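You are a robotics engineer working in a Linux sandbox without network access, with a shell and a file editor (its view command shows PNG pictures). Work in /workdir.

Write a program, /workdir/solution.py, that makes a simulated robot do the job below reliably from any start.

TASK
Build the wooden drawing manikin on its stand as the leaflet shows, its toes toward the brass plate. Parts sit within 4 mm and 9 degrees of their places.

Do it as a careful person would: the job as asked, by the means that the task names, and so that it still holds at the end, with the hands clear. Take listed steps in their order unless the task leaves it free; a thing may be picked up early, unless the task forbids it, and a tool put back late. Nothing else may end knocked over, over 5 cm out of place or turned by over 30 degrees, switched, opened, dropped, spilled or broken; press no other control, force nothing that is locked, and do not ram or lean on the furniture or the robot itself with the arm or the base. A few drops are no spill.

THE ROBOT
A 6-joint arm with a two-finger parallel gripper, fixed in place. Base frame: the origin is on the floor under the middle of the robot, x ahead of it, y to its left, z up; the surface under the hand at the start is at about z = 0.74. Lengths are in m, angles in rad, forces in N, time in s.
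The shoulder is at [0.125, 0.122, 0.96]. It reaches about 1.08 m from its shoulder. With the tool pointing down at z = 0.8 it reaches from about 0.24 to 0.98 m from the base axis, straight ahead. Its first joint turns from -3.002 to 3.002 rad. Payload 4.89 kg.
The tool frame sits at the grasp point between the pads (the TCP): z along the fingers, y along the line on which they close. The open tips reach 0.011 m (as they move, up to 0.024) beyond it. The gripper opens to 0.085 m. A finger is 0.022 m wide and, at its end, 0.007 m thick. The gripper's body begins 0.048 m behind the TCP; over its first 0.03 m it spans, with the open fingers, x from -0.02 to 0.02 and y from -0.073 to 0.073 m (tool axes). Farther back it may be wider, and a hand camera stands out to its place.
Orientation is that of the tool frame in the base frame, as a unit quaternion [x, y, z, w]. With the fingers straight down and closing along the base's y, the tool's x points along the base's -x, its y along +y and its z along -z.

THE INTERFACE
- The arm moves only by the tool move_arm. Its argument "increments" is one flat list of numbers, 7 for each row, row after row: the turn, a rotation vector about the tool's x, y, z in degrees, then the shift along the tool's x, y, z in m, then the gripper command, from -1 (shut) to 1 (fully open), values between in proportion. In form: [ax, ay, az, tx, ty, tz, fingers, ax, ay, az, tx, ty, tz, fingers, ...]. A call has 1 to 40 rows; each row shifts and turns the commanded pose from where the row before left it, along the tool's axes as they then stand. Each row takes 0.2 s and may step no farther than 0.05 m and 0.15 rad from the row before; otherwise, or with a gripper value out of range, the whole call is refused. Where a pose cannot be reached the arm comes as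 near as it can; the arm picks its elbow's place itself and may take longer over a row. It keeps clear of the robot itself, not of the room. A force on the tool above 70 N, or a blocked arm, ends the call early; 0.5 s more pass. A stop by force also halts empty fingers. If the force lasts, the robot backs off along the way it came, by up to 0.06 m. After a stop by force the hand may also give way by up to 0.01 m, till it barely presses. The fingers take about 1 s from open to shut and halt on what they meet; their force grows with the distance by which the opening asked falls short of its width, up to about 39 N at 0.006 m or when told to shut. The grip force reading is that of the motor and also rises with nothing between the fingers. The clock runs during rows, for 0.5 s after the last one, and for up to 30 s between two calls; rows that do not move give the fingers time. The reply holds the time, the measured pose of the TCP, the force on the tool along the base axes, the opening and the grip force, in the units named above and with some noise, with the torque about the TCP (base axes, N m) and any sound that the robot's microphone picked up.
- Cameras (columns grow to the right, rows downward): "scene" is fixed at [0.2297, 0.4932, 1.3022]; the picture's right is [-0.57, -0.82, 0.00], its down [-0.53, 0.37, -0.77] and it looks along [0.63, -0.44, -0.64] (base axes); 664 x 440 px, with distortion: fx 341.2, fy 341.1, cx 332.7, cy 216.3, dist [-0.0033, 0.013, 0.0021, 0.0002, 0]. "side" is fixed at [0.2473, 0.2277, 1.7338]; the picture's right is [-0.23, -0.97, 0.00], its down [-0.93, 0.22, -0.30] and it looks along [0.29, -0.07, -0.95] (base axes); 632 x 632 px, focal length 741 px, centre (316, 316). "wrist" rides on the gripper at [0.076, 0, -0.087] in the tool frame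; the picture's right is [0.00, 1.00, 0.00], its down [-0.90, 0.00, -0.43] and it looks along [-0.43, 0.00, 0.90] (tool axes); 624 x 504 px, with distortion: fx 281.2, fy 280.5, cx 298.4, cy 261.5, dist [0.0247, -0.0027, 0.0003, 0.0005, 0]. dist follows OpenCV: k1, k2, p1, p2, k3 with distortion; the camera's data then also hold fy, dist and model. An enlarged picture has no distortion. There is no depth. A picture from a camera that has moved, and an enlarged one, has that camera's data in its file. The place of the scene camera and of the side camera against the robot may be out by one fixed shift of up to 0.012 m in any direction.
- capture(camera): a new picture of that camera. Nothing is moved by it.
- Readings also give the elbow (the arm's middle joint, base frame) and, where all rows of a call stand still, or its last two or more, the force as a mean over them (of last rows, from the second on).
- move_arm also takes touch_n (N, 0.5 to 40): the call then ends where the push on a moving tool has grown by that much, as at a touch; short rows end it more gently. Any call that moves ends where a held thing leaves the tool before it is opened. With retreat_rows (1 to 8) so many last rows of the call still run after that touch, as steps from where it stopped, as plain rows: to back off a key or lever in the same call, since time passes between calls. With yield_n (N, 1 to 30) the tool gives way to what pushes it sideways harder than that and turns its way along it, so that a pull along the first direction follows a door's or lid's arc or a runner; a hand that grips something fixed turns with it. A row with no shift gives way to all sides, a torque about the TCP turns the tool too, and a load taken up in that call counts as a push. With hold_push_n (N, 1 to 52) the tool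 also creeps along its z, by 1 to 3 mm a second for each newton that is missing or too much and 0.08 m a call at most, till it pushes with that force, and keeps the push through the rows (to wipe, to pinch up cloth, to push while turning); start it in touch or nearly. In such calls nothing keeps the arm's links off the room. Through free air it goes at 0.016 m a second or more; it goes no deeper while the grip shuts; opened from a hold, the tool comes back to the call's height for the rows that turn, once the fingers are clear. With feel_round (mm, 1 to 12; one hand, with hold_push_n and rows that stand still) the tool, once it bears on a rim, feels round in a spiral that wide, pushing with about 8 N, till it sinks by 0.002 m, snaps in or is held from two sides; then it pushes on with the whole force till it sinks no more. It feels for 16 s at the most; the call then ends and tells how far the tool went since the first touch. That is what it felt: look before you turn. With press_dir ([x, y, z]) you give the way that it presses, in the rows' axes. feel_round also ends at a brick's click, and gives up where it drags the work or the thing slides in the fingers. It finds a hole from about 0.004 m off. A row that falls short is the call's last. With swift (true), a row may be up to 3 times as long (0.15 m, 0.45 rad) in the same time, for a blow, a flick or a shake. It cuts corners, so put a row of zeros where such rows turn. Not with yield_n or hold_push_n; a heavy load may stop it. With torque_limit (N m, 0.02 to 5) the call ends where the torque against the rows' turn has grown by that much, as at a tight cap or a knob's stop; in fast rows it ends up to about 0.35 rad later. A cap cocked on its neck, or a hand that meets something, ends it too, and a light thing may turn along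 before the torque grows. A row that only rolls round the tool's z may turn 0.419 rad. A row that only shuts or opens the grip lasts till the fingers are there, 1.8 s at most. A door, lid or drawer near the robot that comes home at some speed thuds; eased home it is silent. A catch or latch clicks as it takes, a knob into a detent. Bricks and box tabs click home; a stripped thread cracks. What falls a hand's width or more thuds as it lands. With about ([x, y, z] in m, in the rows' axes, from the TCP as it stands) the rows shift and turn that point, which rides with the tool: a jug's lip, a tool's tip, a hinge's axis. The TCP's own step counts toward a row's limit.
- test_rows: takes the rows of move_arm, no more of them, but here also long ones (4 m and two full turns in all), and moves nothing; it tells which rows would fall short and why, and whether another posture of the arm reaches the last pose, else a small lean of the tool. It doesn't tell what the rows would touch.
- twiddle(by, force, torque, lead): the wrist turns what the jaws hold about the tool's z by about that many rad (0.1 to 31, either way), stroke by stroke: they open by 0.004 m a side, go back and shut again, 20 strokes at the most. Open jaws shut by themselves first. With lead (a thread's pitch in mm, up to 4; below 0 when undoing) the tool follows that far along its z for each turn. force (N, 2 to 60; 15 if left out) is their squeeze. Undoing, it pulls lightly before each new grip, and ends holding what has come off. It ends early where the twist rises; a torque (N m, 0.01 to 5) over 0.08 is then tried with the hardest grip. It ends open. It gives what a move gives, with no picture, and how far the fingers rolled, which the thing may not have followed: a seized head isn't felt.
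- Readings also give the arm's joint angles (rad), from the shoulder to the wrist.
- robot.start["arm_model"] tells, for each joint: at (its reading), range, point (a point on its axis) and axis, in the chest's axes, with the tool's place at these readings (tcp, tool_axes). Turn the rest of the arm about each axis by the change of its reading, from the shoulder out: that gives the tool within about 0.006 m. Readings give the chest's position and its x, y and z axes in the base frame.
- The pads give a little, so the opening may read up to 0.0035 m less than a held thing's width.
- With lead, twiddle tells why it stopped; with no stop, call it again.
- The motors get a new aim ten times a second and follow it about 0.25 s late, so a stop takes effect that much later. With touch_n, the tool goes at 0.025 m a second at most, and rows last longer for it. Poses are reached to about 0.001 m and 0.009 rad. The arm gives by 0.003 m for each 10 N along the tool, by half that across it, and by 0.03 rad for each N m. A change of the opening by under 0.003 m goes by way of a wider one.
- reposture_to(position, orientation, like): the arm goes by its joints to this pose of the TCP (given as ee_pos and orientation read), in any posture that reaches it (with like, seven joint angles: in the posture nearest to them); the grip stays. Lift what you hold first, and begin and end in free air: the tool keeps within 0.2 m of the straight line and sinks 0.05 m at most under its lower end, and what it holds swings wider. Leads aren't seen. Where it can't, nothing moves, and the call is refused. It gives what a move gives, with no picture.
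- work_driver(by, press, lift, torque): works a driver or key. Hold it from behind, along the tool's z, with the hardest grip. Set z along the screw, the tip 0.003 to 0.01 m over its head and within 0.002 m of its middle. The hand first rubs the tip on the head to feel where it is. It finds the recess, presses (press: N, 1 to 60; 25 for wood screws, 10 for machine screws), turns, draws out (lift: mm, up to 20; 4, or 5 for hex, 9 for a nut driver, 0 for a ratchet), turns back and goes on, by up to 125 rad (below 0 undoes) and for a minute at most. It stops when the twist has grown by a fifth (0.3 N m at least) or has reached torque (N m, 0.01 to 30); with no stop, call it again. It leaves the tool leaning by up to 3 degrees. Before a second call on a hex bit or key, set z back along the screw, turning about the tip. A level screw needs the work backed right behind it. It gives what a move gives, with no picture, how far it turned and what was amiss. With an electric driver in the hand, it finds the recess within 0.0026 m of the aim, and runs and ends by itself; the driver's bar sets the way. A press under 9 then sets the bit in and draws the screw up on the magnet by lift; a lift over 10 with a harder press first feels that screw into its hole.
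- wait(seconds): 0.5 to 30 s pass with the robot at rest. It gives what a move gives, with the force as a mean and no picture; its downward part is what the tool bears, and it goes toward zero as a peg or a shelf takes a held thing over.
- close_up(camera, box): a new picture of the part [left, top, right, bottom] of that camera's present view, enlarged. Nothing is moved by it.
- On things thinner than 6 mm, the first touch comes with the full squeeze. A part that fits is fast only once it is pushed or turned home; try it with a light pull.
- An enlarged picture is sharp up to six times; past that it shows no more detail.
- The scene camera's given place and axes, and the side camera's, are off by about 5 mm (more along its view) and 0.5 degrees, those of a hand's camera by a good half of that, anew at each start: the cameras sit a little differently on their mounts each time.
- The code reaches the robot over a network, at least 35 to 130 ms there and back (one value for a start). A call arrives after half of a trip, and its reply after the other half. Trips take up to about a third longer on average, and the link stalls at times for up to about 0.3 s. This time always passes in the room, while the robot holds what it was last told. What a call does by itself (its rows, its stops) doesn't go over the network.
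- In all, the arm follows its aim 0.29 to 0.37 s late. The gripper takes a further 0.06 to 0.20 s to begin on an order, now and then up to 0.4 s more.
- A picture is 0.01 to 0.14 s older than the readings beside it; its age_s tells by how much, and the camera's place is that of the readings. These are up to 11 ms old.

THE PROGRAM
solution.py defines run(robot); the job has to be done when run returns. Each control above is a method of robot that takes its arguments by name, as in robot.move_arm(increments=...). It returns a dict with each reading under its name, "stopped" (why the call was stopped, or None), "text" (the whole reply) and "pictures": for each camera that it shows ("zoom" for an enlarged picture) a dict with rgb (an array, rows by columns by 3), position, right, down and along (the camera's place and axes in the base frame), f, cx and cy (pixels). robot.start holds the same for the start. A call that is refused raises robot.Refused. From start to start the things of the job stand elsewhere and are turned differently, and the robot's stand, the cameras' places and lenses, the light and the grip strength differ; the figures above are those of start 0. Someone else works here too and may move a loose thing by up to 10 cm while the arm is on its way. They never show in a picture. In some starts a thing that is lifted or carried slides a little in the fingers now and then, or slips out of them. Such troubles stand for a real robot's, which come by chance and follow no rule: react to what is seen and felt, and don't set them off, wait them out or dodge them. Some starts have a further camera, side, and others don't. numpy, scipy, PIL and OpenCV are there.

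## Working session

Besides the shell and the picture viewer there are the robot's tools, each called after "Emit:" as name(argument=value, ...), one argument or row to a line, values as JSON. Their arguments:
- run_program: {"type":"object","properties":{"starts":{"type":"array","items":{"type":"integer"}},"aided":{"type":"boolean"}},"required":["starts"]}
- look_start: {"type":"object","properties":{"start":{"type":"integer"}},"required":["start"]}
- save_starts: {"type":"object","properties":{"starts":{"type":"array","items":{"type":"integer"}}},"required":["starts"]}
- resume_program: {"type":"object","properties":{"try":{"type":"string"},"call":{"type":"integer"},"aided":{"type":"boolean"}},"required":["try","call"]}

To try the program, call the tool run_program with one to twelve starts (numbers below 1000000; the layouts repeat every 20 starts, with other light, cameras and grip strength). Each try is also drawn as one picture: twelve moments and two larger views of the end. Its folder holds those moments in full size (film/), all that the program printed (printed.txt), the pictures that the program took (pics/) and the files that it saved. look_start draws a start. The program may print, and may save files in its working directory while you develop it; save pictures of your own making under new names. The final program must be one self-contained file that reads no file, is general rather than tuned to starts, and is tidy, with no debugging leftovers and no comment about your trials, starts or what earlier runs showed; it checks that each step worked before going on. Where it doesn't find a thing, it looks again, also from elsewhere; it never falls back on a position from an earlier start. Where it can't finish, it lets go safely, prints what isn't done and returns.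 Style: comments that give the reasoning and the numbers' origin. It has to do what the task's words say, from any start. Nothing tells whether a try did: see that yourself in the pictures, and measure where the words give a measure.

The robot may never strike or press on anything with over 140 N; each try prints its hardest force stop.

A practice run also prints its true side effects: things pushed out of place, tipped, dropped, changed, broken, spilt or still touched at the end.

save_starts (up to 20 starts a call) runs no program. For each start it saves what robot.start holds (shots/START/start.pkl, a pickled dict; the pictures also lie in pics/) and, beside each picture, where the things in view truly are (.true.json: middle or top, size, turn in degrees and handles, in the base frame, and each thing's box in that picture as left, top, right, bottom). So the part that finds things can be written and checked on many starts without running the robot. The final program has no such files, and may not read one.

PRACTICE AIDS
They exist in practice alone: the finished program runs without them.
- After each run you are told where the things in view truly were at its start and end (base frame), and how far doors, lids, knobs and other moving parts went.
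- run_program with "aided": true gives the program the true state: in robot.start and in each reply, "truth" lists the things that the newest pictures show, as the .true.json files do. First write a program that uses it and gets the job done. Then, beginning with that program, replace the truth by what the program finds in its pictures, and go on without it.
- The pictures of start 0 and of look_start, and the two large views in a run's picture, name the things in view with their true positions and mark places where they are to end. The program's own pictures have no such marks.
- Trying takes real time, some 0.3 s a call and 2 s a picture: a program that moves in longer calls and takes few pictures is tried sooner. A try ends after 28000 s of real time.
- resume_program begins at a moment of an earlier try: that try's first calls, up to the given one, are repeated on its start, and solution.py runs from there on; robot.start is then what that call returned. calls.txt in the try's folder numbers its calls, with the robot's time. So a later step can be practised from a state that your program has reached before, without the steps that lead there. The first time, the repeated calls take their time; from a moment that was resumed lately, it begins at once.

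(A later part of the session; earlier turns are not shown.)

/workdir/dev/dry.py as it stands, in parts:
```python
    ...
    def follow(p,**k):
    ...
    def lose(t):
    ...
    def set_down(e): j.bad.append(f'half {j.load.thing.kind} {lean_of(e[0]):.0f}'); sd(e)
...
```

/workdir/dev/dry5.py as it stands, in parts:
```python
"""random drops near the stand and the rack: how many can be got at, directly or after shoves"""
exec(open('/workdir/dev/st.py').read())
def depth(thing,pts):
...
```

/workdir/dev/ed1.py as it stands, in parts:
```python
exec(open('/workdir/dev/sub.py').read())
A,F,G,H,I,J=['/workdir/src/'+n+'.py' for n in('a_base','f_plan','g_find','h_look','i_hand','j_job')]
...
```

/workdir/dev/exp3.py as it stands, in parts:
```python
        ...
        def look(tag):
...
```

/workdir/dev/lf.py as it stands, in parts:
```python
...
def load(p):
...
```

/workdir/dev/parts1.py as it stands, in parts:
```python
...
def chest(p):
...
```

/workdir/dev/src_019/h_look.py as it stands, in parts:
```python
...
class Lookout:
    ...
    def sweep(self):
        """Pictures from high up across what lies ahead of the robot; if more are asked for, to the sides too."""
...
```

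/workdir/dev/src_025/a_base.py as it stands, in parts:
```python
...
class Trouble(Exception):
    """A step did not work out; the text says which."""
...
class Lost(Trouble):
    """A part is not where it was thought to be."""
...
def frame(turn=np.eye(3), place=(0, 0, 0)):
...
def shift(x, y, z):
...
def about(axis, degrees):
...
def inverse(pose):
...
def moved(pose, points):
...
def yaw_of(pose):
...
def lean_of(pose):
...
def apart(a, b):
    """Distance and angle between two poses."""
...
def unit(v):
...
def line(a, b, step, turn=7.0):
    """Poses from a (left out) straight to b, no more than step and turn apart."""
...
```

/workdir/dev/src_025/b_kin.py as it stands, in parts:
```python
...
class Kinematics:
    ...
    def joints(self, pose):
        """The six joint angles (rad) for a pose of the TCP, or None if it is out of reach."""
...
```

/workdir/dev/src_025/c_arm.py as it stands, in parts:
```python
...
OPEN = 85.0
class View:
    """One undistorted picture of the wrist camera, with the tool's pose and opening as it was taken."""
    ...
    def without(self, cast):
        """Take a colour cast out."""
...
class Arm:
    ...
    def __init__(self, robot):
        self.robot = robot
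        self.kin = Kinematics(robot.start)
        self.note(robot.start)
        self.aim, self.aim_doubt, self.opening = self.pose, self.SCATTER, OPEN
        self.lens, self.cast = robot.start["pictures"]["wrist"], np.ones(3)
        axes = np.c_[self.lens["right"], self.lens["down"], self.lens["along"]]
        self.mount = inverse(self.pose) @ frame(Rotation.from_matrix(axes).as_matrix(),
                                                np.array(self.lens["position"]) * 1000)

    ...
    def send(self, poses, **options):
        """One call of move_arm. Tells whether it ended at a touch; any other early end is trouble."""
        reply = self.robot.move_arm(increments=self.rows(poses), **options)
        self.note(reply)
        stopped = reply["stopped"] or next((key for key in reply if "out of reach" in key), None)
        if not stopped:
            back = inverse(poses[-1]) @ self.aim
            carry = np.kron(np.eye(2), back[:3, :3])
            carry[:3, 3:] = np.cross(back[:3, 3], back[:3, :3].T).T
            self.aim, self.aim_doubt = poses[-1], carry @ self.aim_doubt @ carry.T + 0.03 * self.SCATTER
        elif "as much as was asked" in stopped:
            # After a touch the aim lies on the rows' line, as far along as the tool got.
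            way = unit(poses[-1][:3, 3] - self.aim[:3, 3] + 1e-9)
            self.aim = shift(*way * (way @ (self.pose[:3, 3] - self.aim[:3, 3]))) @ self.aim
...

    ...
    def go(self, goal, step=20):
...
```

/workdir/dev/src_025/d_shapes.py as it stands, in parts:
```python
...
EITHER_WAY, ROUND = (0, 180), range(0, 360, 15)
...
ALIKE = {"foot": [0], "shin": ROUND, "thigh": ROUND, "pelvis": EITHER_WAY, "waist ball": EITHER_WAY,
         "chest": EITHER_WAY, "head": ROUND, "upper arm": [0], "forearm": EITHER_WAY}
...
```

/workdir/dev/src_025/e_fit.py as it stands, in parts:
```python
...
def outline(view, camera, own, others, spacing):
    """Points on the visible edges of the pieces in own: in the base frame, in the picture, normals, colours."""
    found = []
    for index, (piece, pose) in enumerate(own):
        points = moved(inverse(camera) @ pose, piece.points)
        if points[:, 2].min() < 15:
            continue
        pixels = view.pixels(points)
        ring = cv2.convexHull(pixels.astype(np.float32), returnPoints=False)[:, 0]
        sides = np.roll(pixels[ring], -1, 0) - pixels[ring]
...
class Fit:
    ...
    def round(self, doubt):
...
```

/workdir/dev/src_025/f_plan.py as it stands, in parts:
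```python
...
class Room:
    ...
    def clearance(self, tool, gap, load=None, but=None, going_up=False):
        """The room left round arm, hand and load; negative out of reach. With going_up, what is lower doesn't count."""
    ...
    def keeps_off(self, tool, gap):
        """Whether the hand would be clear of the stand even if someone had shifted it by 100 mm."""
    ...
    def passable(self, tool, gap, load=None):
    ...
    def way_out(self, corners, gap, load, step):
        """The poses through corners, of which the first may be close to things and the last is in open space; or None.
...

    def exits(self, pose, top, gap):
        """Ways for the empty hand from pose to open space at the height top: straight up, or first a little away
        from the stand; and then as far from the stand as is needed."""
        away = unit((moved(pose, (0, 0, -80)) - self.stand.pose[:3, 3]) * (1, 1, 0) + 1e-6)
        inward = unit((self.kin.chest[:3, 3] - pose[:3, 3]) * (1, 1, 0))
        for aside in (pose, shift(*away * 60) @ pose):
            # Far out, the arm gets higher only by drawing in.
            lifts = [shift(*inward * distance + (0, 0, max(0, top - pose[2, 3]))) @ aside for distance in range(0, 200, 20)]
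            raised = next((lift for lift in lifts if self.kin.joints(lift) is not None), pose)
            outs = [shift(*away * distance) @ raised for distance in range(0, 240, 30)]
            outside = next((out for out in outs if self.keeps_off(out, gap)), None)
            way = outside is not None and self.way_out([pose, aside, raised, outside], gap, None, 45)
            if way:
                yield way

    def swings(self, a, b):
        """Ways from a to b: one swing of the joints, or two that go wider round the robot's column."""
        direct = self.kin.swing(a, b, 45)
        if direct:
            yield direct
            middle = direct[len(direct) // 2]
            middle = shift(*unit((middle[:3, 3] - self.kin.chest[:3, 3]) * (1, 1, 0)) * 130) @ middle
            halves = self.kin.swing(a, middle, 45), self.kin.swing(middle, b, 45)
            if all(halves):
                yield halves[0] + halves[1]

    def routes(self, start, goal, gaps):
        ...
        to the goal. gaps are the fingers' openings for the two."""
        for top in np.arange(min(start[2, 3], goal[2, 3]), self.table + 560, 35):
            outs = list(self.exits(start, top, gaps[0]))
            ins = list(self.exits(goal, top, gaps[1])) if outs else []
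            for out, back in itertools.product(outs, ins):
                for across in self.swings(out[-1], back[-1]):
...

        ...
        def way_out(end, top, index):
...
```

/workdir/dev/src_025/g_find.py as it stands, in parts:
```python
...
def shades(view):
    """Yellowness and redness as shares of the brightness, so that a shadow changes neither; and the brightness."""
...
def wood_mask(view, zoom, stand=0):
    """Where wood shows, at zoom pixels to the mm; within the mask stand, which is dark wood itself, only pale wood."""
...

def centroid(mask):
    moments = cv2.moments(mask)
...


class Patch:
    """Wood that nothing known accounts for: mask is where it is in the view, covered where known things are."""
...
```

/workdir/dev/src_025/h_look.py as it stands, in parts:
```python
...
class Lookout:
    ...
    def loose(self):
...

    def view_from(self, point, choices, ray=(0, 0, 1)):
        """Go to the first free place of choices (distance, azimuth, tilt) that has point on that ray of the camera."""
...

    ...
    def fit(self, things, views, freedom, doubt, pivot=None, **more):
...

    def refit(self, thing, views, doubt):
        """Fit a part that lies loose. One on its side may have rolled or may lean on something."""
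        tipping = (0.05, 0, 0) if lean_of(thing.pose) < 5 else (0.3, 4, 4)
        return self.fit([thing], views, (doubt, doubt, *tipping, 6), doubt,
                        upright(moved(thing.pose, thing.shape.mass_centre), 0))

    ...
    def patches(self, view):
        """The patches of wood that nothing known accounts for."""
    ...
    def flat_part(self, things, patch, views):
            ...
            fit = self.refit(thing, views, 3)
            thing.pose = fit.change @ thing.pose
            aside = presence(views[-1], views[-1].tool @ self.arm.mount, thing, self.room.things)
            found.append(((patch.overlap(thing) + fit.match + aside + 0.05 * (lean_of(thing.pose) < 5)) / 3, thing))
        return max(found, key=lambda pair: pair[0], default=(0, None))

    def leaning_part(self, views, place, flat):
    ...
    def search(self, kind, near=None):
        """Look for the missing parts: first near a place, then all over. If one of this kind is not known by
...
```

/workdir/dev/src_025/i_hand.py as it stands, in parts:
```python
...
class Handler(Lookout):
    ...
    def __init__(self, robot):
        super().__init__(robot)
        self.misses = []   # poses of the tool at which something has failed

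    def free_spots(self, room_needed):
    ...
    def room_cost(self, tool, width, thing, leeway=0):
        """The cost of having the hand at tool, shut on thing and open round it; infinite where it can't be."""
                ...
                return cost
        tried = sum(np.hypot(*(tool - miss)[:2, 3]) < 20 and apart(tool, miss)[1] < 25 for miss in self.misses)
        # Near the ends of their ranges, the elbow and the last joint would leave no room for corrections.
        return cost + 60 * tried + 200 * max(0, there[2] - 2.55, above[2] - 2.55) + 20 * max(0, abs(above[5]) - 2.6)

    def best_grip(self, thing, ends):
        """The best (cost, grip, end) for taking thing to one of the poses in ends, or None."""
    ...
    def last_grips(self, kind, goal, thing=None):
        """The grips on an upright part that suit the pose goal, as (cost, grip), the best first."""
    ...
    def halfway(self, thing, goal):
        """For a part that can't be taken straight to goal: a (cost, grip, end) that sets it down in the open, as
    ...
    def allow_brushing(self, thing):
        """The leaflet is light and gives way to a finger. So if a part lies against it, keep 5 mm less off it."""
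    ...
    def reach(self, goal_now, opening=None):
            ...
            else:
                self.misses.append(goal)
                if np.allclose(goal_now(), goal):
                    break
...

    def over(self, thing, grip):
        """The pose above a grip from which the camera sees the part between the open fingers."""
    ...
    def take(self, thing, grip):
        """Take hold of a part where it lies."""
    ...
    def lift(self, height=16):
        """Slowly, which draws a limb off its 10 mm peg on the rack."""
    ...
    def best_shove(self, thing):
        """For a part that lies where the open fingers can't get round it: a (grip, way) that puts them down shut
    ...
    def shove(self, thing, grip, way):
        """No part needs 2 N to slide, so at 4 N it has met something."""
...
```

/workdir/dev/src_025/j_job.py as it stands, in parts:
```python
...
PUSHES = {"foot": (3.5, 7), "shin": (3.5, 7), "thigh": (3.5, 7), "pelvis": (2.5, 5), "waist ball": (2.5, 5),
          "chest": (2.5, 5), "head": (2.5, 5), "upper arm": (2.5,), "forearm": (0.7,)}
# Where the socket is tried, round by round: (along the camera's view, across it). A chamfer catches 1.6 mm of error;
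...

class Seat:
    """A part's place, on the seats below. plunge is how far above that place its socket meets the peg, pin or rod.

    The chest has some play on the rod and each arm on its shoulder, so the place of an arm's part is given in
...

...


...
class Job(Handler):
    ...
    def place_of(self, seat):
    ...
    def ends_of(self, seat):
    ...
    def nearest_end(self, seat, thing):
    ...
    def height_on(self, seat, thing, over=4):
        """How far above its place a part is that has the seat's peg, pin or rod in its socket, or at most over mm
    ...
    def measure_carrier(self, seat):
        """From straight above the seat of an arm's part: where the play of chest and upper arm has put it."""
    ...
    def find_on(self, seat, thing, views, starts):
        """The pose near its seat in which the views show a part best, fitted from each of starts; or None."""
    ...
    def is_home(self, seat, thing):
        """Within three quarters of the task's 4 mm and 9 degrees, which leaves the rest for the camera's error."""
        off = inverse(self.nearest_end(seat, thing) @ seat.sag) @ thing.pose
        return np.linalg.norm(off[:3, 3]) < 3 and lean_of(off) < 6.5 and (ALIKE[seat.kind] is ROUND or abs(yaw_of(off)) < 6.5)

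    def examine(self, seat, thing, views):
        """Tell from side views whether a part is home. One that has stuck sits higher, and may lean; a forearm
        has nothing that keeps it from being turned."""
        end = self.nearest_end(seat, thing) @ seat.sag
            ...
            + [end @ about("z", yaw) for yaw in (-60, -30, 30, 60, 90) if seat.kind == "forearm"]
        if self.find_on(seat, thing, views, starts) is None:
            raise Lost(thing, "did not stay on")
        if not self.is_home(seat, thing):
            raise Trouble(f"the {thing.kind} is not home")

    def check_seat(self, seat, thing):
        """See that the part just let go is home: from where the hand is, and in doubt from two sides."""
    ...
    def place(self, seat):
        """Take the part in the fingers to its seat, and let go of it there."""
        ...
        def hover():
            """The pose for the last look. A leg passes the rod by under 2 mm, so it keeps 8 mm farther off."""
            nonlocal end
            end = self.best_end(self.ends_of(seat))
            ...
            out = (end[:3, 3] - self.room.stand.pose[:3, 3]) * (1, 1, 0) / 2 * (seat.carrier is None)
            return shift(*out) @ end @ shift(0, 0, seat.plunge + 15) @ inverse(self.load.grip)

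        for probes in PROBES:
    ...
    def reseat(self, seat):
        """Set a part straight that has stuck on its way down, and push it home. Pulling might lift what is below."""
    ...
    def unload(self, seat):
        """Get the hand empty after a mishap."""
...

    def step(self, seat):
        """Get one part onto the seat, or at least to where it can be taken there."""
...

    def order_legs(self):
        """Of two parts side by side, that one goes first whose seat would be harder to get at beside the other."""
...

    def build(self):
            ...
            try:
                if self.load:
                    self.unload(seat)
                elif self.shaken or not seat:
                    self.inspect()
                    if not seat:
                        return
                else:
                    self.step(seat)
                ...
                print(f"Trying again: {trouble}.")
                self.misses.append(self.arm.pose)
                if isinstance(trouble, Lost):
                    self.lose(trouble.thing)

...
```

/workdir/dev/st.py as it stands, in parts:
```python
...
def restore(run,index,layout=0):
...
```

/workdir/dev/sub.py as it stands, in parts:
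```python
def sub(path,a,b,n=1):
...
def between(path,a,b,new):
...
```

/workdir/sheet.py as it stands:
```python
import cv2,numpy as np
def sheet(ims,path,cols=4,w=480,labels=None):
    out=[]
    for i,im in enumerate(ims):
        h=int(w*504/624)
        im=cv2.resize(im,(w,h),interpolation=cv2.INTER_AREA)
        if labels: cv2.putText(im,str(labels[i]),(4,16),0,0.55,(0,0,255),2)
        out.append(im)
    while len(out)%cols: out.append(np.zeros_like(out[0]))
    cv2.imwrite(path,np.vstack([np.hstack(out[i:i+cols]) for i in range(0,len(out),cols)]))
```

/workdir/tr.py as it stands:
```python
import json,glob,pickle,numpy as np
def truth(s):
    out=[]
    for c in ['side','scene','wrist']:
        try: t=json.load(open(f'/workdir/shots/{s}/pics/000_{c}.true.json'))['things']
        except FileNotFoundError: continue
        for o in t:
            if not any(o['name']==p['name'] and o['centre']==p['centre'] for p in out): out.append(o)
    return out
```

```bash
cd /workdir; grep -n -A14 "FORCED DROP head" runs/025_start221/log.txt | cut -c1-140 | head -24; grep -n "scan\|identify" runs/025_start221/log.txt | awk -F'[][]' '{print}' | tail -42 | head -12 | cut -c1-100; cat dev/pc.py; cat dev/env.py
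```

```text
275:[1150 #486] FORCED DROP head [ 422. -233.  838.] in stand [ -43. -112.   97.] gap 0.0
276-[1150 #486] TROUBLE in set_down : forced drop
277-[1150 #486] UNLOAD gap 0.0 [ 407. -280.  862.]
278-[1151 #487] TROUBLE in unload : the head slipped out of the fingers
279-[1151 #487] FORGET head [ 419. -276.  845.]
280-[1151 #487] ===== inspect
281-[1151 #487] MEASURE STAND
282-[1194 #510] fit108 turn_stand stand [-1.46 -0.45  0.    0.    0.   -1.28] match 0.89 worst 0.82 668 of [0.89 0.89 0.52 0.49 0.48 0.47 0.
283-[1196 #510] fit109 measure_stand stand [ 0.    0.07  0.    0.    0.   -0.15] match 0.84 worst 0.71 3059 T [ 0.   0.3 -1. ] [ 0.  0. -0. 
284-[1196 #510] stand [ 479.96 -331.32  856.99] -127.4 table 740.49
285-[1214 #516] fit110 examine chest [ 0.45  0.77 -6.51 10.05 -0.13  0.08] match 0.92 worst 0.89 230 T [-0.3 -0.1 -0.5] yaw 0.3 of [0.92 0.9
286-[1214 #516] home chest [ 0.4 -0.3 -0.5  0.1 -0.1  0.1]
287-[1214 #516] inspected
288-[1214 #516] ===== head
289-[1214 #516] scan [ 419. -276.] 0 missing 1
332:[1357 #634] scan [ 924. -217.] -60 missing 1
334:[1369 #645] identify [1210. -282.] 0.00 -> none
335:[1369 #645] identify [1120. -286.] 0.00 -> none
336:[1369 #645] identify [1153. -281.] 0.00 -> none
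337:[1370 #645] fit118 identify head [-0.83 -1.86  0.   -2.84  2.57  3.31] match 0.33 66 T [-824.2  
339:[1370 #645] identify [1159. -229.] 0.59 -> none
340:[1370 #645] identify [1190. -205.] 0.59 -> none
343:[1382 #651] identify [1053.  -24.] 0.00 -> none
345:[1390 #657] identify [1017.  -16.] 0.00 -> none
346:[1390 #657] scan [ 701. -418.] -60 missing 1
347:[1396 #661] fit123 scan rack [ 0.77 -1.13 -0.    0.    0.    0.06] match 0.97 worst 0.94 240 T?
348:[1396 #661] scan [ 478. -618.] -60 missing 1
"""pc.py RUN calls cols : the pictures of these close_up calls"""
import sys,glob,cv2,os
sys.path.insert(0,'/workdir')
from sheet import sheet
d=sys.argv[1]
calls=[int(l.split()[0]) for l in open(d+'/calls.txt') if 'close_up' in l]
fs=sorted(glob.glob(d+'/pics/*_zoom.png'),key=lambda f:int(os.path.basename(f).split('_')[0]))
if __name__=='__main__':
    idx=[]
    for p in sys.argv[2].split(','):
        a=p.split('-'); idx+=range(int(a[0]),int(a[-1])+1)
    print(len(calls),len(fs))
    sel=[(c,f) for c,f in zip(calls,fs) if c in idx]; cols=int(sys.argv[3])
    sheet([cv2.imread(f) for c,f in sel],'/workdir/pics/a.png',cols,min(624,1600//cols),[str(c) for c,f in sel])
import glob,pickle,time,sys
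sys.path.insert(0,'/workdir')
for f in sorted(glob.glob('/workdir/src/[a-y]_*.py')): exec(compile(open(f).read(),f,'exec'))
from sheet import sheet
np.set_printoptions(precision=2,suppress=True,linewidth=170)
def overlay(view,mount,things,others=(),scale=1):
    im=view.rgb[...,::-1].copy()
    if scale!=1: im=cv2.resize(im,None,fx=scale,fy=scale,interpolation=cv2.INTER_CUBIC)
    at=outline(view,view.tool@mount,posed(things),posed(others),4)[1]
    for u in (at+.5)*scale-.5: cv2.circle(im,(int(round(u[0])),int(round(u[1]))),1,(255,0,0),-1)
    return im
def d6(T): return np.r_[T[:3,3],np.degrees(rotvec(T))]
def unpack(v): return View(dict(v,rgb=cv2.imdecode(v['rgb'],1)),v['tool'],v['gap'])
def records(d):
    import io; out={}; f=io.BytesIO(b"".join(open(p,"rb").read() for p in sorted(glob.glob(d+"/fits*.pkl"))))
    while True:
        try: r=pickle.load(f)
        except Exception: break
        r['views']=[unpack(v) for v in r['views']]; r['things']=[Thing(*t) for t in r['things']]; r['others']=[Thing(*t) for t in r['others']]; out[r['n']]=r
    return out
```

```bash
cd /workdir; sed -n 289,331p runs/025_start221/log.txt | grep scan | cut -c1-80; python3 dev/pc.py runs/025_start221 516-560 4
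```

```text
[1214 #516] scan [ 419. -276.] 0 missing 1
[1218 #519]        fingers scan _ gap 84.8 F [-1.1, 0.4, 1.3] z 1.1274  
[1221 #521] scan [ 479. -276.] 70 missing 1
[1226 #525] scan [ 459. -263.] 0 missing 1
[1231 #530] scan [ 515. -400.] 0 missing 1
[1235 #534] scan [ 250. -450.] 0 missing 1
[1240 #539] scan [ 661. -458.] 0 missing 1
[1245 #543] scan [ 716. -220.] 0 missing 1
[1250 #548] scan [659. -82.] 0 missing 1
[1255 #553] scan [ 314. -581.] 0 missing 1
[1260 #557] scan [ 438. -658.] 0 missing 1
[1271 #568] scan [ 884. -257.] 0 missing 1
[1277 #572] fit112 scan rack [-0.18  0.26  0.    0.    0.   -0.12] match 1.00 wo
[1278 #573] scan [ 153. -685.] 0 missing 1
[1302 #592] scan [919.   3.] 0 missing 1
[1321 #605] scan [ 756. -180.] -60 missing 1
[1327 #609] scan [ 555. -360.] -60 missing 1
[1335 #615] scan [ 354. -541.] -60 missing 1
[1339 #619] scan [ 290. -410.] -60 missing 1
[1346 #625] scan [ 499. -223.] -60 missing 1
[1351 #629] scan [699. -42.] -60 missing 1
337 337
```

View /workdir/pics/a.png

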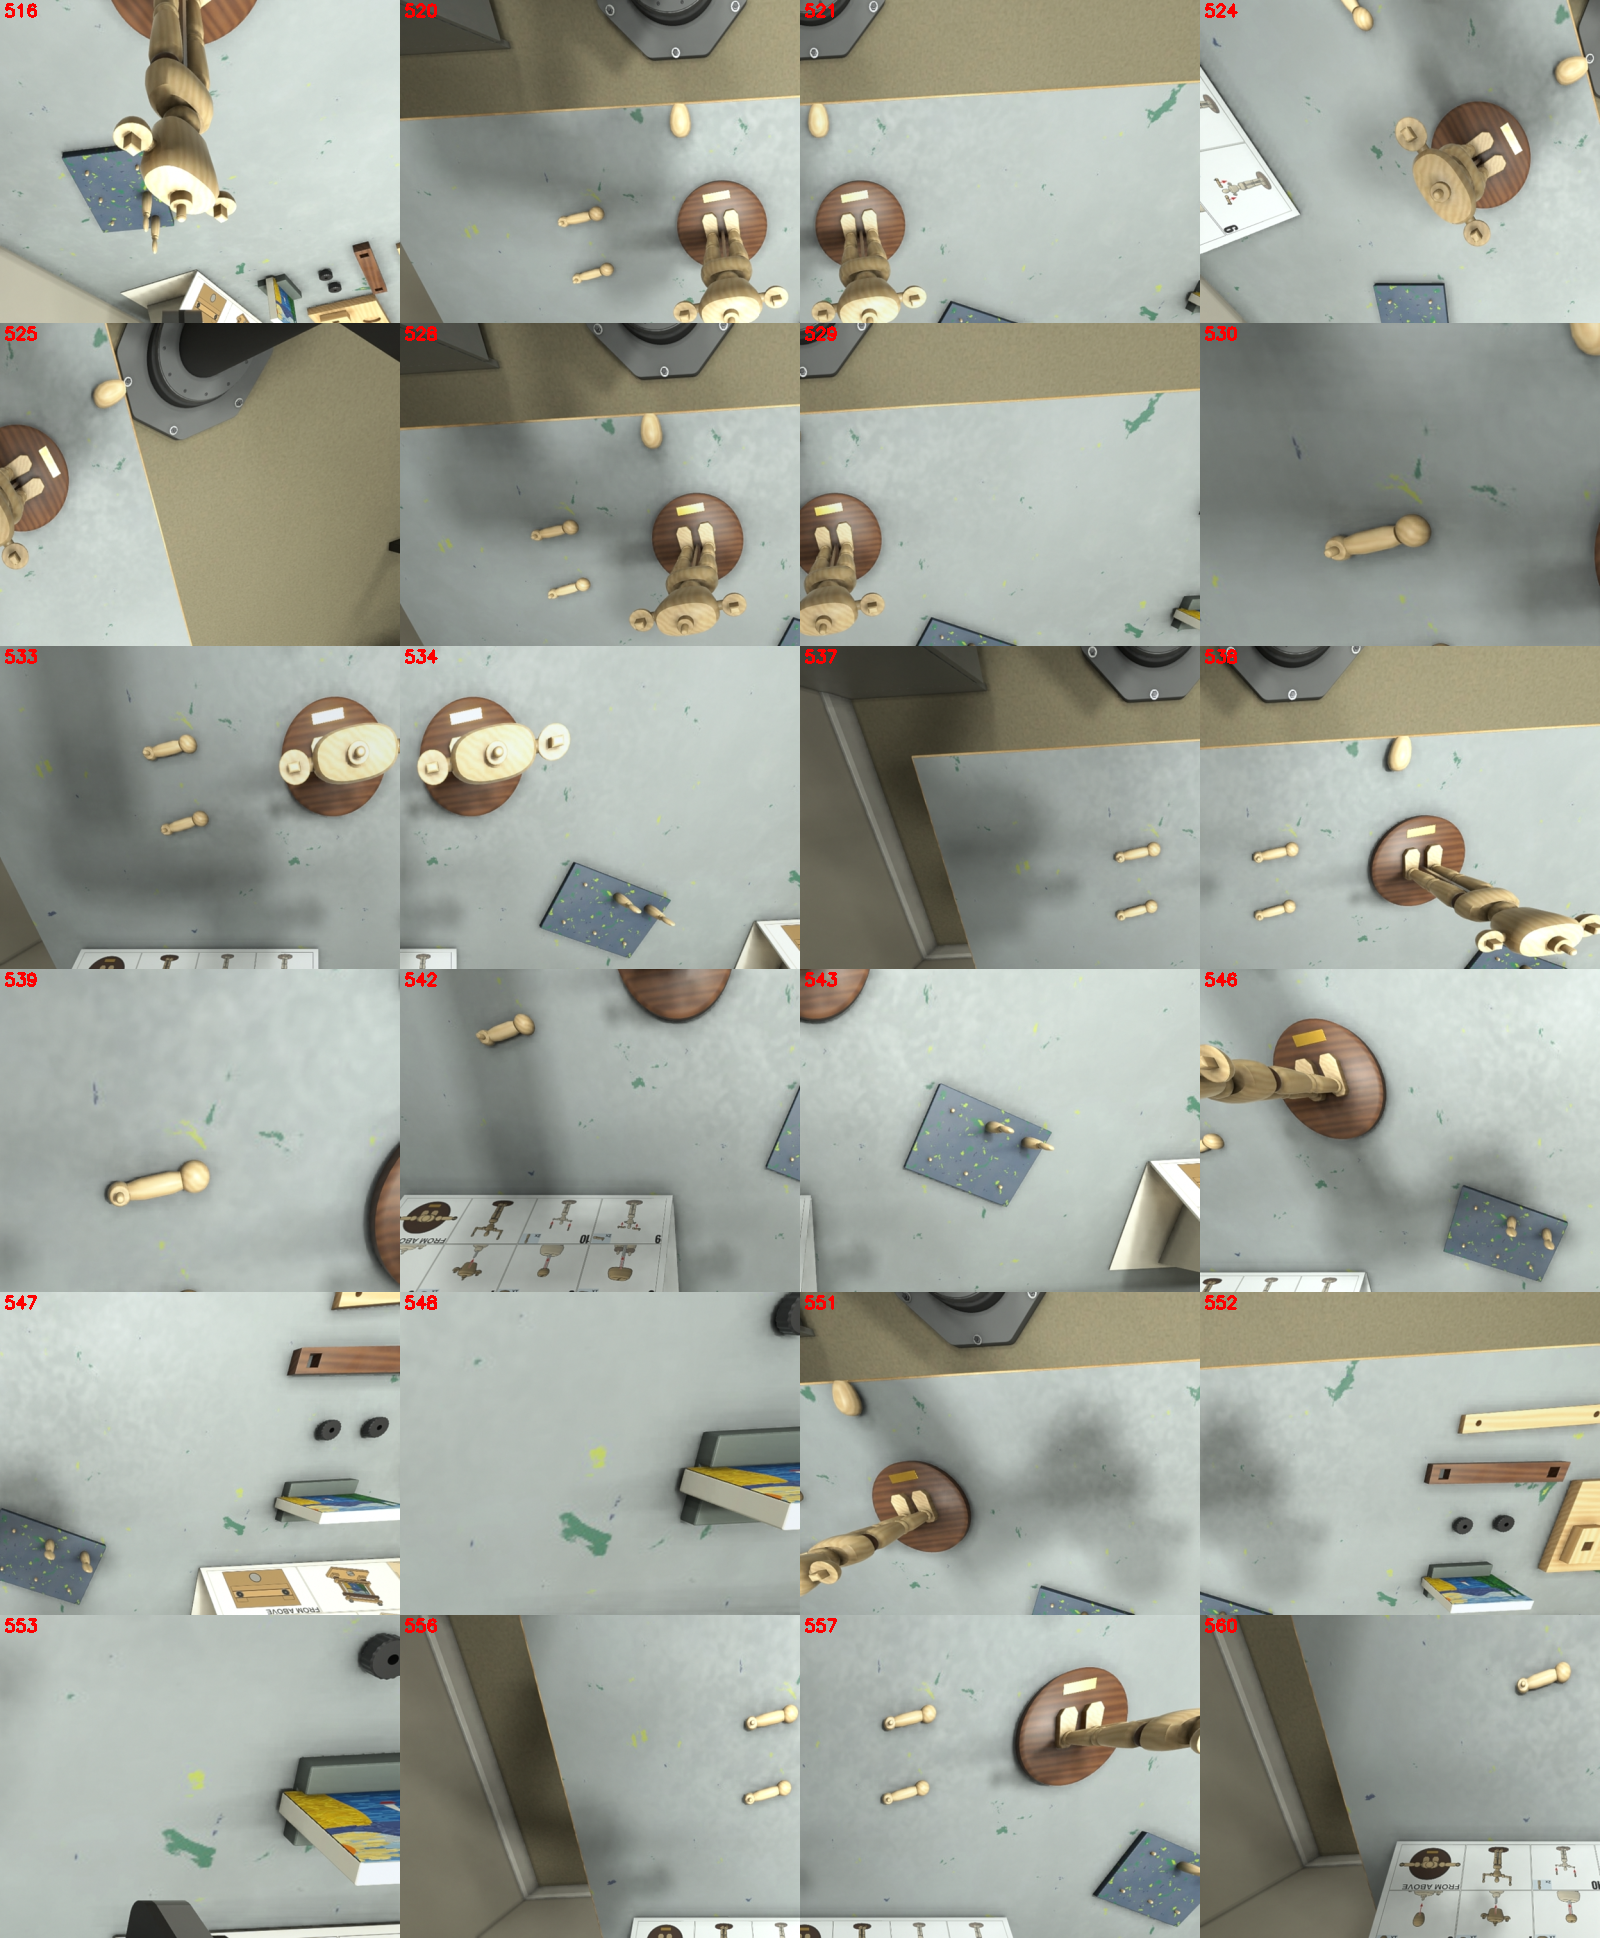

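```bash
cd /workdir; ls runs/025_start221/pics | head -3; cat > dev/edge.py <<'E'
exec(open('/workdir/dev/env.py').read())
import json,os
d='/workdir/runs/025_start221'
calls=[int(l.split()[0]) for l in open(d+'/calls.txt') if 'close_up' in l]
fs=dict(zip(calls,sorted(glob.glob(d+'/pics/*_zoom.png'),key=lambda f:int(os.path.basename(f).split('_')[0]))))
S=pickle.load(open(d+'/states.pkl','rb'))[-1]
def view(c):
    m=json.load(open(fs[c][:-3]+'json')); rgb=cv2.imread(fs[c])[...,::-1]
    return m,rgb
def mk(c):
    m,rgb=view(c)
    K=m
    cam=frame(np.c_[K['right'],K['down'],K['along']],np.array(K['position'])*1000)
    v=View(dict(rgb=rgb,f=K['f'],cx=K['cx'],cy=K['cy']),cam@inverse(S['mount']),85).without(S['cast'])
    return v,cam
if __name__=='__main__':
    print(view(520)[0])
    ims=[]
    for c in (520,524,525,528,538,551):
        v,cam=mk(c); w=wood_mask(v,v.f/(cam[2,3]-740))
        im=v.rgb[...,::-1].copy(); im[w>0]=im[w>0]//2+(0,0,127); ims.append(im)
    sheet(ims,'/workdir/pics/a.png',3,520,[str(i) for i in range(6)])
E
python3 dev/edge.py
```

```text
000_scene.json
000_scene.png
000_side.json
{'position': [0.3799, -0.239, 1.2135], 'right': [0.7432, 0.669, 0.0031], 'down': [0.6018, -0.6706, 0.4338], 'along': [0.2922, -0.3206, -0.901], 'f': 475.2, 'cx': 494.8, 'cy': 434.5, 'age_s': 0.09}
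```

View /workdir/pics/a.png

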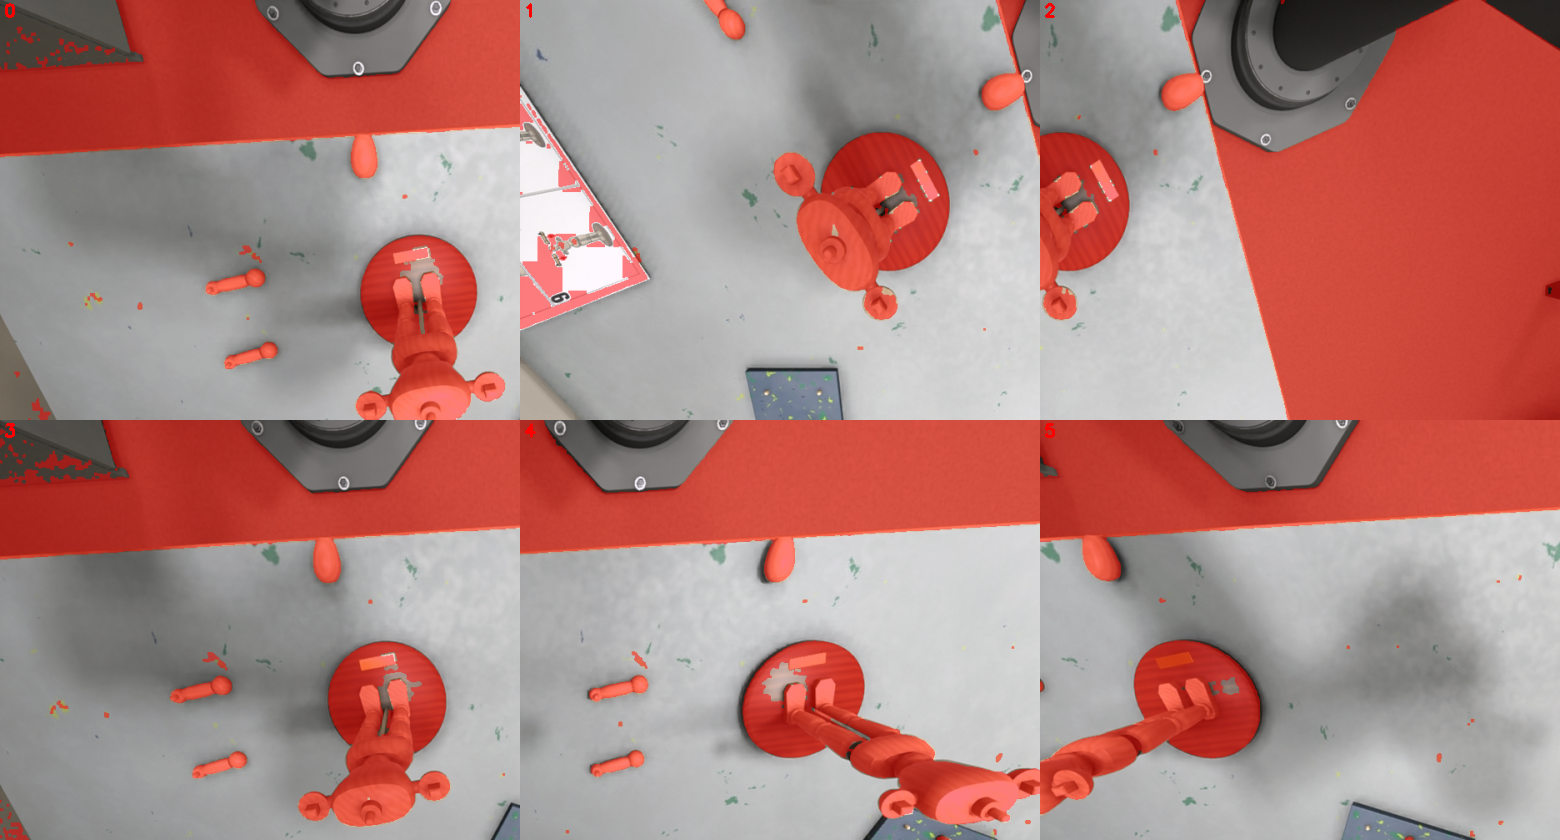

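```bash
cd /workdir; cat dev/sub.py; cat > dev/ed6.py <<'E'
exec(open('/workdir/dev/sub.py').read())
G,H,I,J,F,C=['/workdir/src/'+n+'.py' for n in 'g_find h_look i_hand j_job f_plan c_arm'.split()]
# --- 5: the table's edge
sub(G,'''def centroid(mask):''','''def wide_part(mask, radius):
    """What of a mask a disc of that radius can sweep."""
    outside_core = (cv2.distanceTransform(mask, cv2.DIST_L2, 5) <= radius).astype(np.uint8)
    return (cv2.distanceTransform(outside_core, cv2.DIST_L2, 5) <= radius).astype(np.uint8)


def centroid(mask):''')
sub(H,'''        found = []
        wood = wood_mask(view, zoom, stand) & ~covered
        for contour in cv2.findContours(wood, cv2.RETR_EXTERNAL, cv2.CHAIN_APPROX_NONE)[0]:
            if contour.min() > 1 and np.all(contour.max(0) < view.size - 2) and cv2.contourArea(contour) > 40:
                mask = cv2.drawContours(np.zeros_like(covered), [contour], -1, 1, cv2.FILLED) & ~covered
                found.append(Patch(view, camera, mask, covered, room.table + 25))
''','''        wood, bright, found = wood_mask(view, zoom, stand) & ~covered, shades(view)[2], []
        # The floor has the colour of wood and merges with a part at the table's edge; but it is wider, and darker.
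        floor = cv2.dilate(wide_part(wood, 35 * zoom), margin)
        covered, shore = covered | floor, cv2.dilate(floor, margin)
        for contour in cv2.findContours(wood & ~floor, cv2.RETR_EXTERNAL, cv2.CHAIN_APPROX_NONE)[0]:
            if contour.min() > 1 and np.all(contour.max(0) < view.size - 2) and cv2.contourArea(contour) > 40:
                mask = cv2.drawContours(np.zeros_like(covered), [contour], -1, 1, cv2.FILLED) & ~covered
                if not np.any(mask & shore) or cv2.mean(bright, mask)[0] > 1.15 * cv2.mean(bright, floor)[0]:
                    found.append(Patch(view, camera, mask, covered, room.table + 25))
''')
# --- 1: no tipping from one view
sub(H,'''    def refit(self, thing, views, doubt):
        """Fit a part that lies loose. One on its side may have rolled or may lean on something."""
        tipping = (0.05, 0, 0) if lean_of(thing.pose) < 5 else (0.3, 4, 4)
''','''    def refit(self, thing, views, doubt):
        """Fit a part that lies loose. One on its side may have rolled or may lean on something, which it takes two
        views to tell."""
        tipping = (0.3, 4, 4) if lean_of(thing.pose) > 5 and len(views) > 1 else (0.05, 0, 0)
''')
sub(I,'''        thing.pose = fit.change @ thing.pose
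        self.arm.go(self.over(thing, grip))
''','''        thing.pose = fit.change @ thing.pose
        if self.room_cost(thing.pose @ grip.tool, grip.width, thing, 1) == np.inf:
            raise Trouble(f"the {thing.kind} needs another grip")
        self.arm.go(self.over(thing, grip))
''')
# --- 2: the upper arm
sub(J,'''"upper arm": (2.5,), "forearm": (0.7,)}''','''"upper arm": (2.5, 3, 3), "forearm": (0.7,)}''')
sub(J,'''        """Within three quarters of the task's 4 mm and 9 degrees, which leaves the rest for the camera's error."""
        off = inverse(self.nearest_end(seat, thing) @ seat.sag) @ thing.pose
        return np.linalg.norm(off[:3, 3]) < 3 and lean_of(off) < 6.5 and (ALIKE[seat.kind] is ROUND or abs(yaw_of(off)) < 6.5)
''','''        """Within three quarters of the task's 4 mm and 9 degrees, which leaves the rest for the camera's error.
        An upper arm must be right down, as it would else give way under the forearm."""
        off = inverse(self.nearest_end(seat, thing) @ seat.sag) @ thing.pose
        turn = 0 if ALIKE[seat.kind] is ROUND else abs(yaw_of(off))
        return np.linalg.norm(off[:3, 3]) < 3 and max(lean_of(off), turn) < 6.5 \\
            and (seat.kind != "upper arm" or off[2, 3] < 1.7)
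''')
sub(J,'''        if self.find_on(seat, thing, views, starts) is None:
            raise Lost''','''        if self.find_on(seat, thing, views, starts) is None:
            self.shaken = True
            raise Lost''')
E
python3 dev/ed6.py; cat > /tmp/e.py <<'E'
__name__='x'
exec(open('/workdir/dev/edge.py').read())
exec(open('/workdir/dev/st.py').read())
j=restore('025_start221',-1,1); j.room.things=[t for t in j.room.things if t.kind!='head']
for c in sorted(fs):
    if 516<c<700:
        v,cam=mk(c); t=time.time(); p=j.patches(v)
        if p: print(c,[(*np.round(q.place[:2]).astype(int).tolist(),int(q.area)) for q in p],end='; ')
print(time.time()-t)
E
python3 /tmp/e.py
```

```text
def sub(path,a,b,n=1):
    s=open(path).read(); assert a in s,(path,a); open(path,'w').write(s.replace(a,b,n))
def between(path,a,b,new):
    s=open(path).read(); i=s.index(a); k=s.index(b,i) if b else len(s); open(path,'w').write(s[:i]+new+s[k:])
520 [(336, -261, 813)]; 521 [(337, -261, 809)]; 528 [(304, -418, 156), (332, -226, 3228), (112, -358, 259)]; 537 [(65, -836, 696), (49, -765, 130), (-27, -726, 142), (-54, -745, 244), (207, -333, 1717)]; 538 [(651, -337, 210), (295, -427, 119), (332, -267, 814)]; 543 [(1076, -266, 2433)]; 547 [(935, -69, 124)]; 548 [(1010, -18, 351)]; 551 [(343, -257, 809)]; 552 [(1076, 2, 2767), (932, -60, 129), (917, 139, 4083)]; 556 [(189, -961, 313), (226, -904, 223), (76, -842, 113), (52, -833, 351), (298, -435, 110)]; 560 [(238, -1141, 157), (365, -957, 288), (269, -991, 121), (235, -976, 117), (211, -985, 160), (158, -949, 1209), (141, -869, 132)]; 562 [(363, -963, 288), (289, -995, 148)]; 568 [(314, -1011, 142), (354, -941, 521)]; 572 [(1105, -269, 737), (1366, -41, 2968), (1354, 1, 2253), (1194, -34, 3750), (1080, 26, 2293)]; 576 [(203, -901, 162),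 (61, -985, 352)]; 577 [(256, -849, 331)]; 578 [(197, -900, 190), (231, -862, 119)]; 579 [(55, -988, 198)]; 580 [(193, -904, 117)]; 583 [(172, -954, 1371), (219, -984, 371), (244, -1003, 586)]; 586 [(170, -953, 1493), (216, -991, 644)]; 589 [(132, -1051, 309)]; 592 [(73, -1020, 133)]; 596 [(1059, -17, 3278), (974, 189, 1427), (904, 218, 4221)]; 597 [(1090, -10, 1973), (1020, -25, 1237)]; 598 [(972, 187, 1621)]; 599 [(973, 188, 1558)]; 608 [(346, -249, 1125), (471, -110, 448)]; 609 [(1089, -253, 1979)]; 612 [(151, -428, 216), (315, -419, 128), (341, -257, 989), (393, -188, 133)]; 622 [(300, -422, 110), (261, -289, 2912), (336, -263, 786)]; 623 [(188, -590, 119), (300, -422, 131), (576, -384, 142), (336, -263, 786)]; 628 [(160, -327, 126), (343, -258, 782)]; 633 [(1081, -250, 340), (1012, -16, 698)]; 638 [(1199, -280, 125), (1111, -284, 468), (1306, -179, 295), (1144, -279, 2920), (1150, -228, 902), (1180, -204, 1171), (1244, -141, 926), (1204, -32, 2254), (1048, -26, 989), (1013, -18, 560)]; 639 [(1195, -267, 328), (1150, -225, 1221)]; 640 [(1195, -268, 327), (1150, -225, 1208)]; 641 [(1195, -267, 334), (1150, -225, 1248)]; 642 [(1195, -267, 323), (1147, -224, 1123)]; 643 [(1195, -267, 323), (1150, -226, 1293)]; 644 [(1034, -24, 394), (1013, -18, 531), (1077, -8, 1273)]; 645 [(1050, -25, 1120), (1013, -18, 544)]; 648 [(1083, -16, 1070), (1040, -25, 548), (1015, -18, 631)]; 651 [(1080, -19, 1279), (1040, -25, 533), (1015, -19, 625)]; 660 [(321, -423, 135), (351, -268, 399)]; 664 [(-24, -674, 235), (-12, -654, 135), (37, -626, 132), (0, -614, 187)]; 668 [(302, -419, 164), (337, -261, 809)]; 669 [(337, -261, 804)]; 685 [(303, -418, 130), (333, -226, 3259), (110, -360, 155)]; 698 [(-31, -722, 654), (203, -336, 1413)]; 699 [(653, -338, 224), (331, -268, 819)]; 0.021564960479736328
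```

```bash
cd /workdir; cat > dev/ed7.py <<'E'
exec(open('/workdir/dev/sub.py').read())
G,H,I,J,F,C=['/workdir/src/'+n+'.py' for n in 'g_find h_look i_hand j_job f_plan c_arm'.split()]
between(F,'    def exits(','    def swings(','''    def exits(self, pose, top, gap):
        """Ways for the empty hand from pose to open space at the height top: straight up, or first out from under
        the manikin or the leaflet; and then as far from the stand as is needed."""
        away = unit((moved(pose, (0, 0, -80)) - self.stand.pose[:3, 3]) * (1, 1, 0) + 1e-6)
        inward = unit((self.kin.chest[:3, 3] - pose[:3, 3]) * (1, 1, 0))
        steps = [moved(about("z", turn), away * distance) for turn in (0, 60, -60) for distance in (60, 130)]
        for aside in [pose] + [shift(*step) @ pose for step in steps] + [pose @ shift(0, 0, -60)]:
            # Far out, the arm gets higher only by drawing in.
            rise = max(0, top - aside[2, 3])
            lifts = (shift(*inward * distance + (0, 0, rise)) @ aside for distance in range(0, 200, 20))
            raised = next((lift for lift in lifts if self.kin.joints(lift) is not None), pose)
            outs = (shift(*away * distance) @ raised for distance in range(0, 240, 30))
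            outside = next((out for out in outs if self.keeps_off(out, gap)), None)
            way = outside is not None and self.way_out([pose, aside, raised, outside], gap, None, 45)
            if way:
                yield way

    def heights(self, lowest):
        """The heights of the TCP at which a way across is sought: up to where the hand is well over all things."""
        return np.arange(lowest, self.table + 560, 35)

    def is_trapped(self, pose, gap):
        return not any(way for top in self.heights(pose[2, 3])[::-1] for way in self.exits(pose, top, gap))

''')
sub(F,'''        for top in np.arange(min(start[2, 3], goal[2, 3]), self.table + 560, 35):
            outs = list(self.exits(start, top, gaps[0]))
            ins = list(self.exits(goal, top, gaps[1])) if outs else []
''','''        for top in self.heights(min(start[2, 3], goal[2, 3])):
            outs = list(itertools.islice(self.exits(start, top, gaps[0]), 2))
            ins = list(itertools.islice(self.exits(goal, top, gaps[1]), 2)) if outs else []
''')
# trail
sub(C,'''        self.aim, self.aim_doubt, self.opening = self.pose, self.SCATTER, OPEN
''','''        self.aim, self.aim_doubt, self.opening = self.pose, self.SCATTER, OPEN
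        self.trail = []   # the poses that the tool has gone through
''')
sub(C,'''        if not stopped:
            back =''','''        self.trail += poses[:np.argmin([apart(pose, self.pose)[0] for pose in poses])] if stopped else poses
        if not stopped:
            back =''')
sub(H,'''    def view_from(self''','''    def back_out(self):
        """If no way is seen out from among the things, go gently back the way that the hand came in."""
        arm, room, way = self.arm, self.room, [self.arm.aim]
        if not room.is_trapped(arm.aim, arm.gap):
            return
        while arm.trail and not (room.keeps_off(way[-1], arm.gap) and room.passable(way[-1], arm.gap)):
            way += line(way[-1], arm.trail.pop(), 10)
        arm.follow(way, touch_n=10)
        arm.trail = []

    def view_from(self''')
# misses with a cost
sub(I,'''        self.misses = []   # poses of the tool at which something has failed
''','''        self.misses = []   # (a pose of the tool at which something has failed, the cost of trying that again)
''')
sub(I,'''        tried = sum(np.hypot(*(tool - miss)[:2, 3]) < 20 and apart(tool, miss)[1] < 25 for miss in self.misses)
''','''        cost += sum(more for miss, more in self.misses if np.hypot(*(tool - miss)[:2, 3]) < 20 and apart(tool, miss)[1] < 25)
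''')
sub(I,'return cost + 60 * tried + 200','return cost + 200')
sub(I,'''                self.misses.append(goal)
''','''                self.misses.append((goal, np.inf))
''')
sub(J,'''                self.misses.append(self.arm.pose)
''','''                self.misses.append((self.arm.pose, 60))
''')
sub(J,'''            try:
                if self.load:
                    self.unload(seat)
                elif self.shaken or not seat:
''','''            try:
                if self.load:
                    self.unload(seat)
                    continue
                self.back_out()
                if self.shaken or not seat:
''')
sub(J,'''            """The pose for the last look. A leg passes the rod by under 2 mm, so it keeps 8 mm farther off."""
''','''            """The pose for the last look. A leg passes the rod by under 2 mm, so it keeps 8 mm farther off if it can."""
''')
sub(J,'''            return shift(*out) @ end @ shift(0, 0, seat.plunge + 15) @ inverse(self.load.grip)
''','''            above = end @ shift(0, 0, seat.plunge + 15) @ inverse(self.load.grip)
            return max(shift(*out) @ above, above, key=lambda pose: self.room.clearance(pose, self.load.gap, self.load))
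''')
between(J,'    def step(self, seat):','    def order_legs(','''    def choose(self, seat, parts):
        """Which of the parts to take, by which grip, and where to set it down first (None for nowhere); or None."""
        goal = self.place_of(seat)
        stuck = [thing for thing in parts if self.height_on(seat, thing) is not None]
        # One that has fallen over is first stood up on the table: the slanting grip for that holds poorly.
        standing = [thing for thing in parts if lean_of(thing.pose) < 5]
        plans = [(plan[0], thing, plan[1], None) for thing in stuck or standing
                 if (plan := self.best_grip(thing, self.ends_of(seat)))]
        cheapest = min([np.inf] + [plan[0] for plan in plans])
        if cheapest > REGRIP and not (stuck and plans):
            onward = REGRIP + self.last_grips(seat.kind, goal, stuck[0] if stuck else None)[0][0]
            plans += [(plan[0] + onward, thing, *plan[1:]) for thing in parts
                      if cheapest > onward and (plan := self.halfway(thing, goal))]
        if not plans:   # make room round it
            near = [thing for thing in self.loose if 0 < np.linalg.norm(thing.middle - parts[0].middle) < 80]
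            plans = [(plan[0], thing, *plan[1:]) for thing in near if (plan := self.halfway(thing, thing.pose))]
        return min(plans, key=lambda plan: plan[0])[1:] if plans else None

    def step(self, seat):
        """Get one part onto the seat, or at least to where it can be taken there."""
        if self.lost_near is not None or seat.kind not in [thing.kind for thing in self.loose]:
            self.search(seat.kind, self.lost_near)
            self.lost_near = None
        if seat.carrier:
            self.measure_carrier(seat)
        parts = [thing for thing in self.loose if thing.kind == seat.kind]
        if self.misses:
            self.allow_brushing(parts[0])
        choice = self.choose(seat, parts)
        if not choice:
            shove, self.misses = self.best_shove(parts[0]), []
            if shove:
                self.shove(parts[0], *shove)
            raise Lost(parts[0], "lay where it could not be gripped")
        thing, grip, stop = choice
        stuck = self.height_on(seat, thing) is not None
        self.take(thing, grip)
        if stop is not None:
            self.lift()
            self.set_down([stop])
            return self.lose(thing)
        if stuck:
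            self.reseat(seat)
        else:
            self.lift()
            self.place(seat)
        self.check_seat(seat, thing)
        self.misses = []

''')
sub(J,'''

class Seat:''','''REGRIP = 70   # the cost of setting a part down to take it anew: more than that of a second-best grip in the open


class Seat:''')
E
python3 dev/ed7.py; cat dev/dry.py
```

```text
exec(open('/workdir/dev/env.py').read()); exec(open('/workdir/dev/truthy.py').read())
from tr import truth
def setup(s):
    class R: start=pickle.load(open(f'/workdir/shots/{s}/start.pkl','rb'))
    j=Job(R); room=j.room; arm=j.arm
    room.things=[t for t in things_of(truth(s))]
    room.stand,room.rack=[next(t for t in room.things if t.kind==k) for k in('stand','rack')]
    if not any(t.kind=='leaflet' for t in room.things):
        a=unit((room.rack.middle-room.stand.middle)*(1,1,0)); b=bearing_of(a)+180+20
        room.things.append(Thing('leaflet',upright(room.stand.pose[:3,3],b)@shift(200,260,0)))
        while min(np.linalg.norm(t.middle-room.things[-1].middle) if abs(moved(inverse(room.things[-1].pose),t.middle)[0])>260 else -moved(inverse(room.things[-1].pose),t.middle)[1] for t in room.things[:-1])<70: room.things[-1].pose=room.things[-1].pose@shift(0,10,0)
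    room.leaflet=min([t for t in room.things if t.kind=='leaflet'],key=lambda t:np.linalg.norm(t.middle-room.stand.middle))
    room.built=[room.stand]; j.missing=[]; j.rows=0; j.hi=[]; j.bad=[]; j.carry=0
    def follow(p,**k):
        j.rows+=len(p)+4.5; arm.aim=arm.pose=p[-1]; q=arm.kin.joints(p[-1]); arm.joints=arm.joints if q is None else q
        if j.load: j.hi.append(max((q@j.load.grip)[2,3] for q in p)-740); j.carry+=len(p)+4.5
        return False
    arm.follow=follow; arm.learn_aim=lambda:None; arm.objections=lambda p:(False,False)
    arm.picture=lambda box=None:np.linalg.norm((arm.pose@arm.mount)[:3,3]-room.stand.pose[:3,3]); j.stand_has_moved=lambda:False
    def slid():
        j.load.thing.pose=arm.pose@j.load.grip; return False
    j.load_has_slid=slid
    def fingers(o): arm.gap=arm.opening=o if o else j.w
    arm.fingers=fingers
    j.fit=lambda *a,**k:type('F',(),dict(match=.9,points=100,change=np.eye(4)))
    take=j.take
    def lose(t):
        r=max(rests(t.kind),key=lambda r:r[2,:3]@t.pose[2,:3]); t.pose=upright((*t.middle[:2],room.table),yaw_of(t.pose@inverse(r)))@r
    def tk(t,g):
        j.w=g.width; take(t,g)
        if g.cost>45: j.bad.append(f'{t.kind} w{g.width} cost {g.cost:.0f}')
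    j.take=tk; j.takes=[]; j.lose=lose
    def press(seat,end):
        arm.aim=arm.pose=end@inverse(j.load.grip); c=room.clearance(arm.aim,j.load.gap+9,but=j.load.thing,going_up=True)
        if c<5 or arm.joints[2]>2.65: j.bad.append(f'{seat.kind} clear {c:.1f} q3 {arm.kin.joints(arm.aim)[2]:.2f}')
        return 0
    j.press=press
    sd=j.set_down
    def set_down(e): j.bad.append(f'half {j.load.thing.kind} {lean_of(e[0]):.0f}'); sd(e)
    j.set_down=set_down
    vf=j.view_from
    def view_from(*a):
        r=vf(*a); who=sys._getframe(1).f_code.co_name
        if not r and who in('measure_carrier','side_views'): j.bad.append('no '+who)
        return r
    j.view_from=view_from
    arm.aim=arm.pose=about('z',15)@shift(540,0,1130)@pointing(180,0)
    return j
def fill(j,seat):
    for _ in range(7):
        try: j.step(seat)
        except Trouble as e:
            j.bad.append(f'{seat.kind}: {e}'); break
        if seat.part: return True
    t=j.load.thing if j.load else next(t for t in j.loose if t.kind==seat.kind); j.load=None
    t.pose=j.place_of(seat)@seat.sag; seat.part=t; j.room.built.append(t); j.arm.aim=j.arm.pose=about('z',15)@shift(540,0,1130)@pointing(180,0)
    return False
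if __name__=='__main__':
  for s in map(int,sys.argv[1:]):
    j=setup(s); t0=time.time(); tops=[]; j.order_legs()
    for seat in j.seats:
        j.hi=[]; fill(j,seat); tops.append(round(max(j.hi or [0])-(j.place_of(seat)[2,3]-740+seat.plunge+15)))
        if seat.kind in('foot','thigh','head'): j.side_views([seat.part])
    j.side_views([q.part for q in j.seats if q.kind in('head','forearm')])
    print(s,j.bad,'stand views',len(j.view_stand())//2,'over hover',tops,'move s',round(j.rows*.2),'carry',round(j.carry*.2),'cpu',round(time.time()-t0),flush=True)
```

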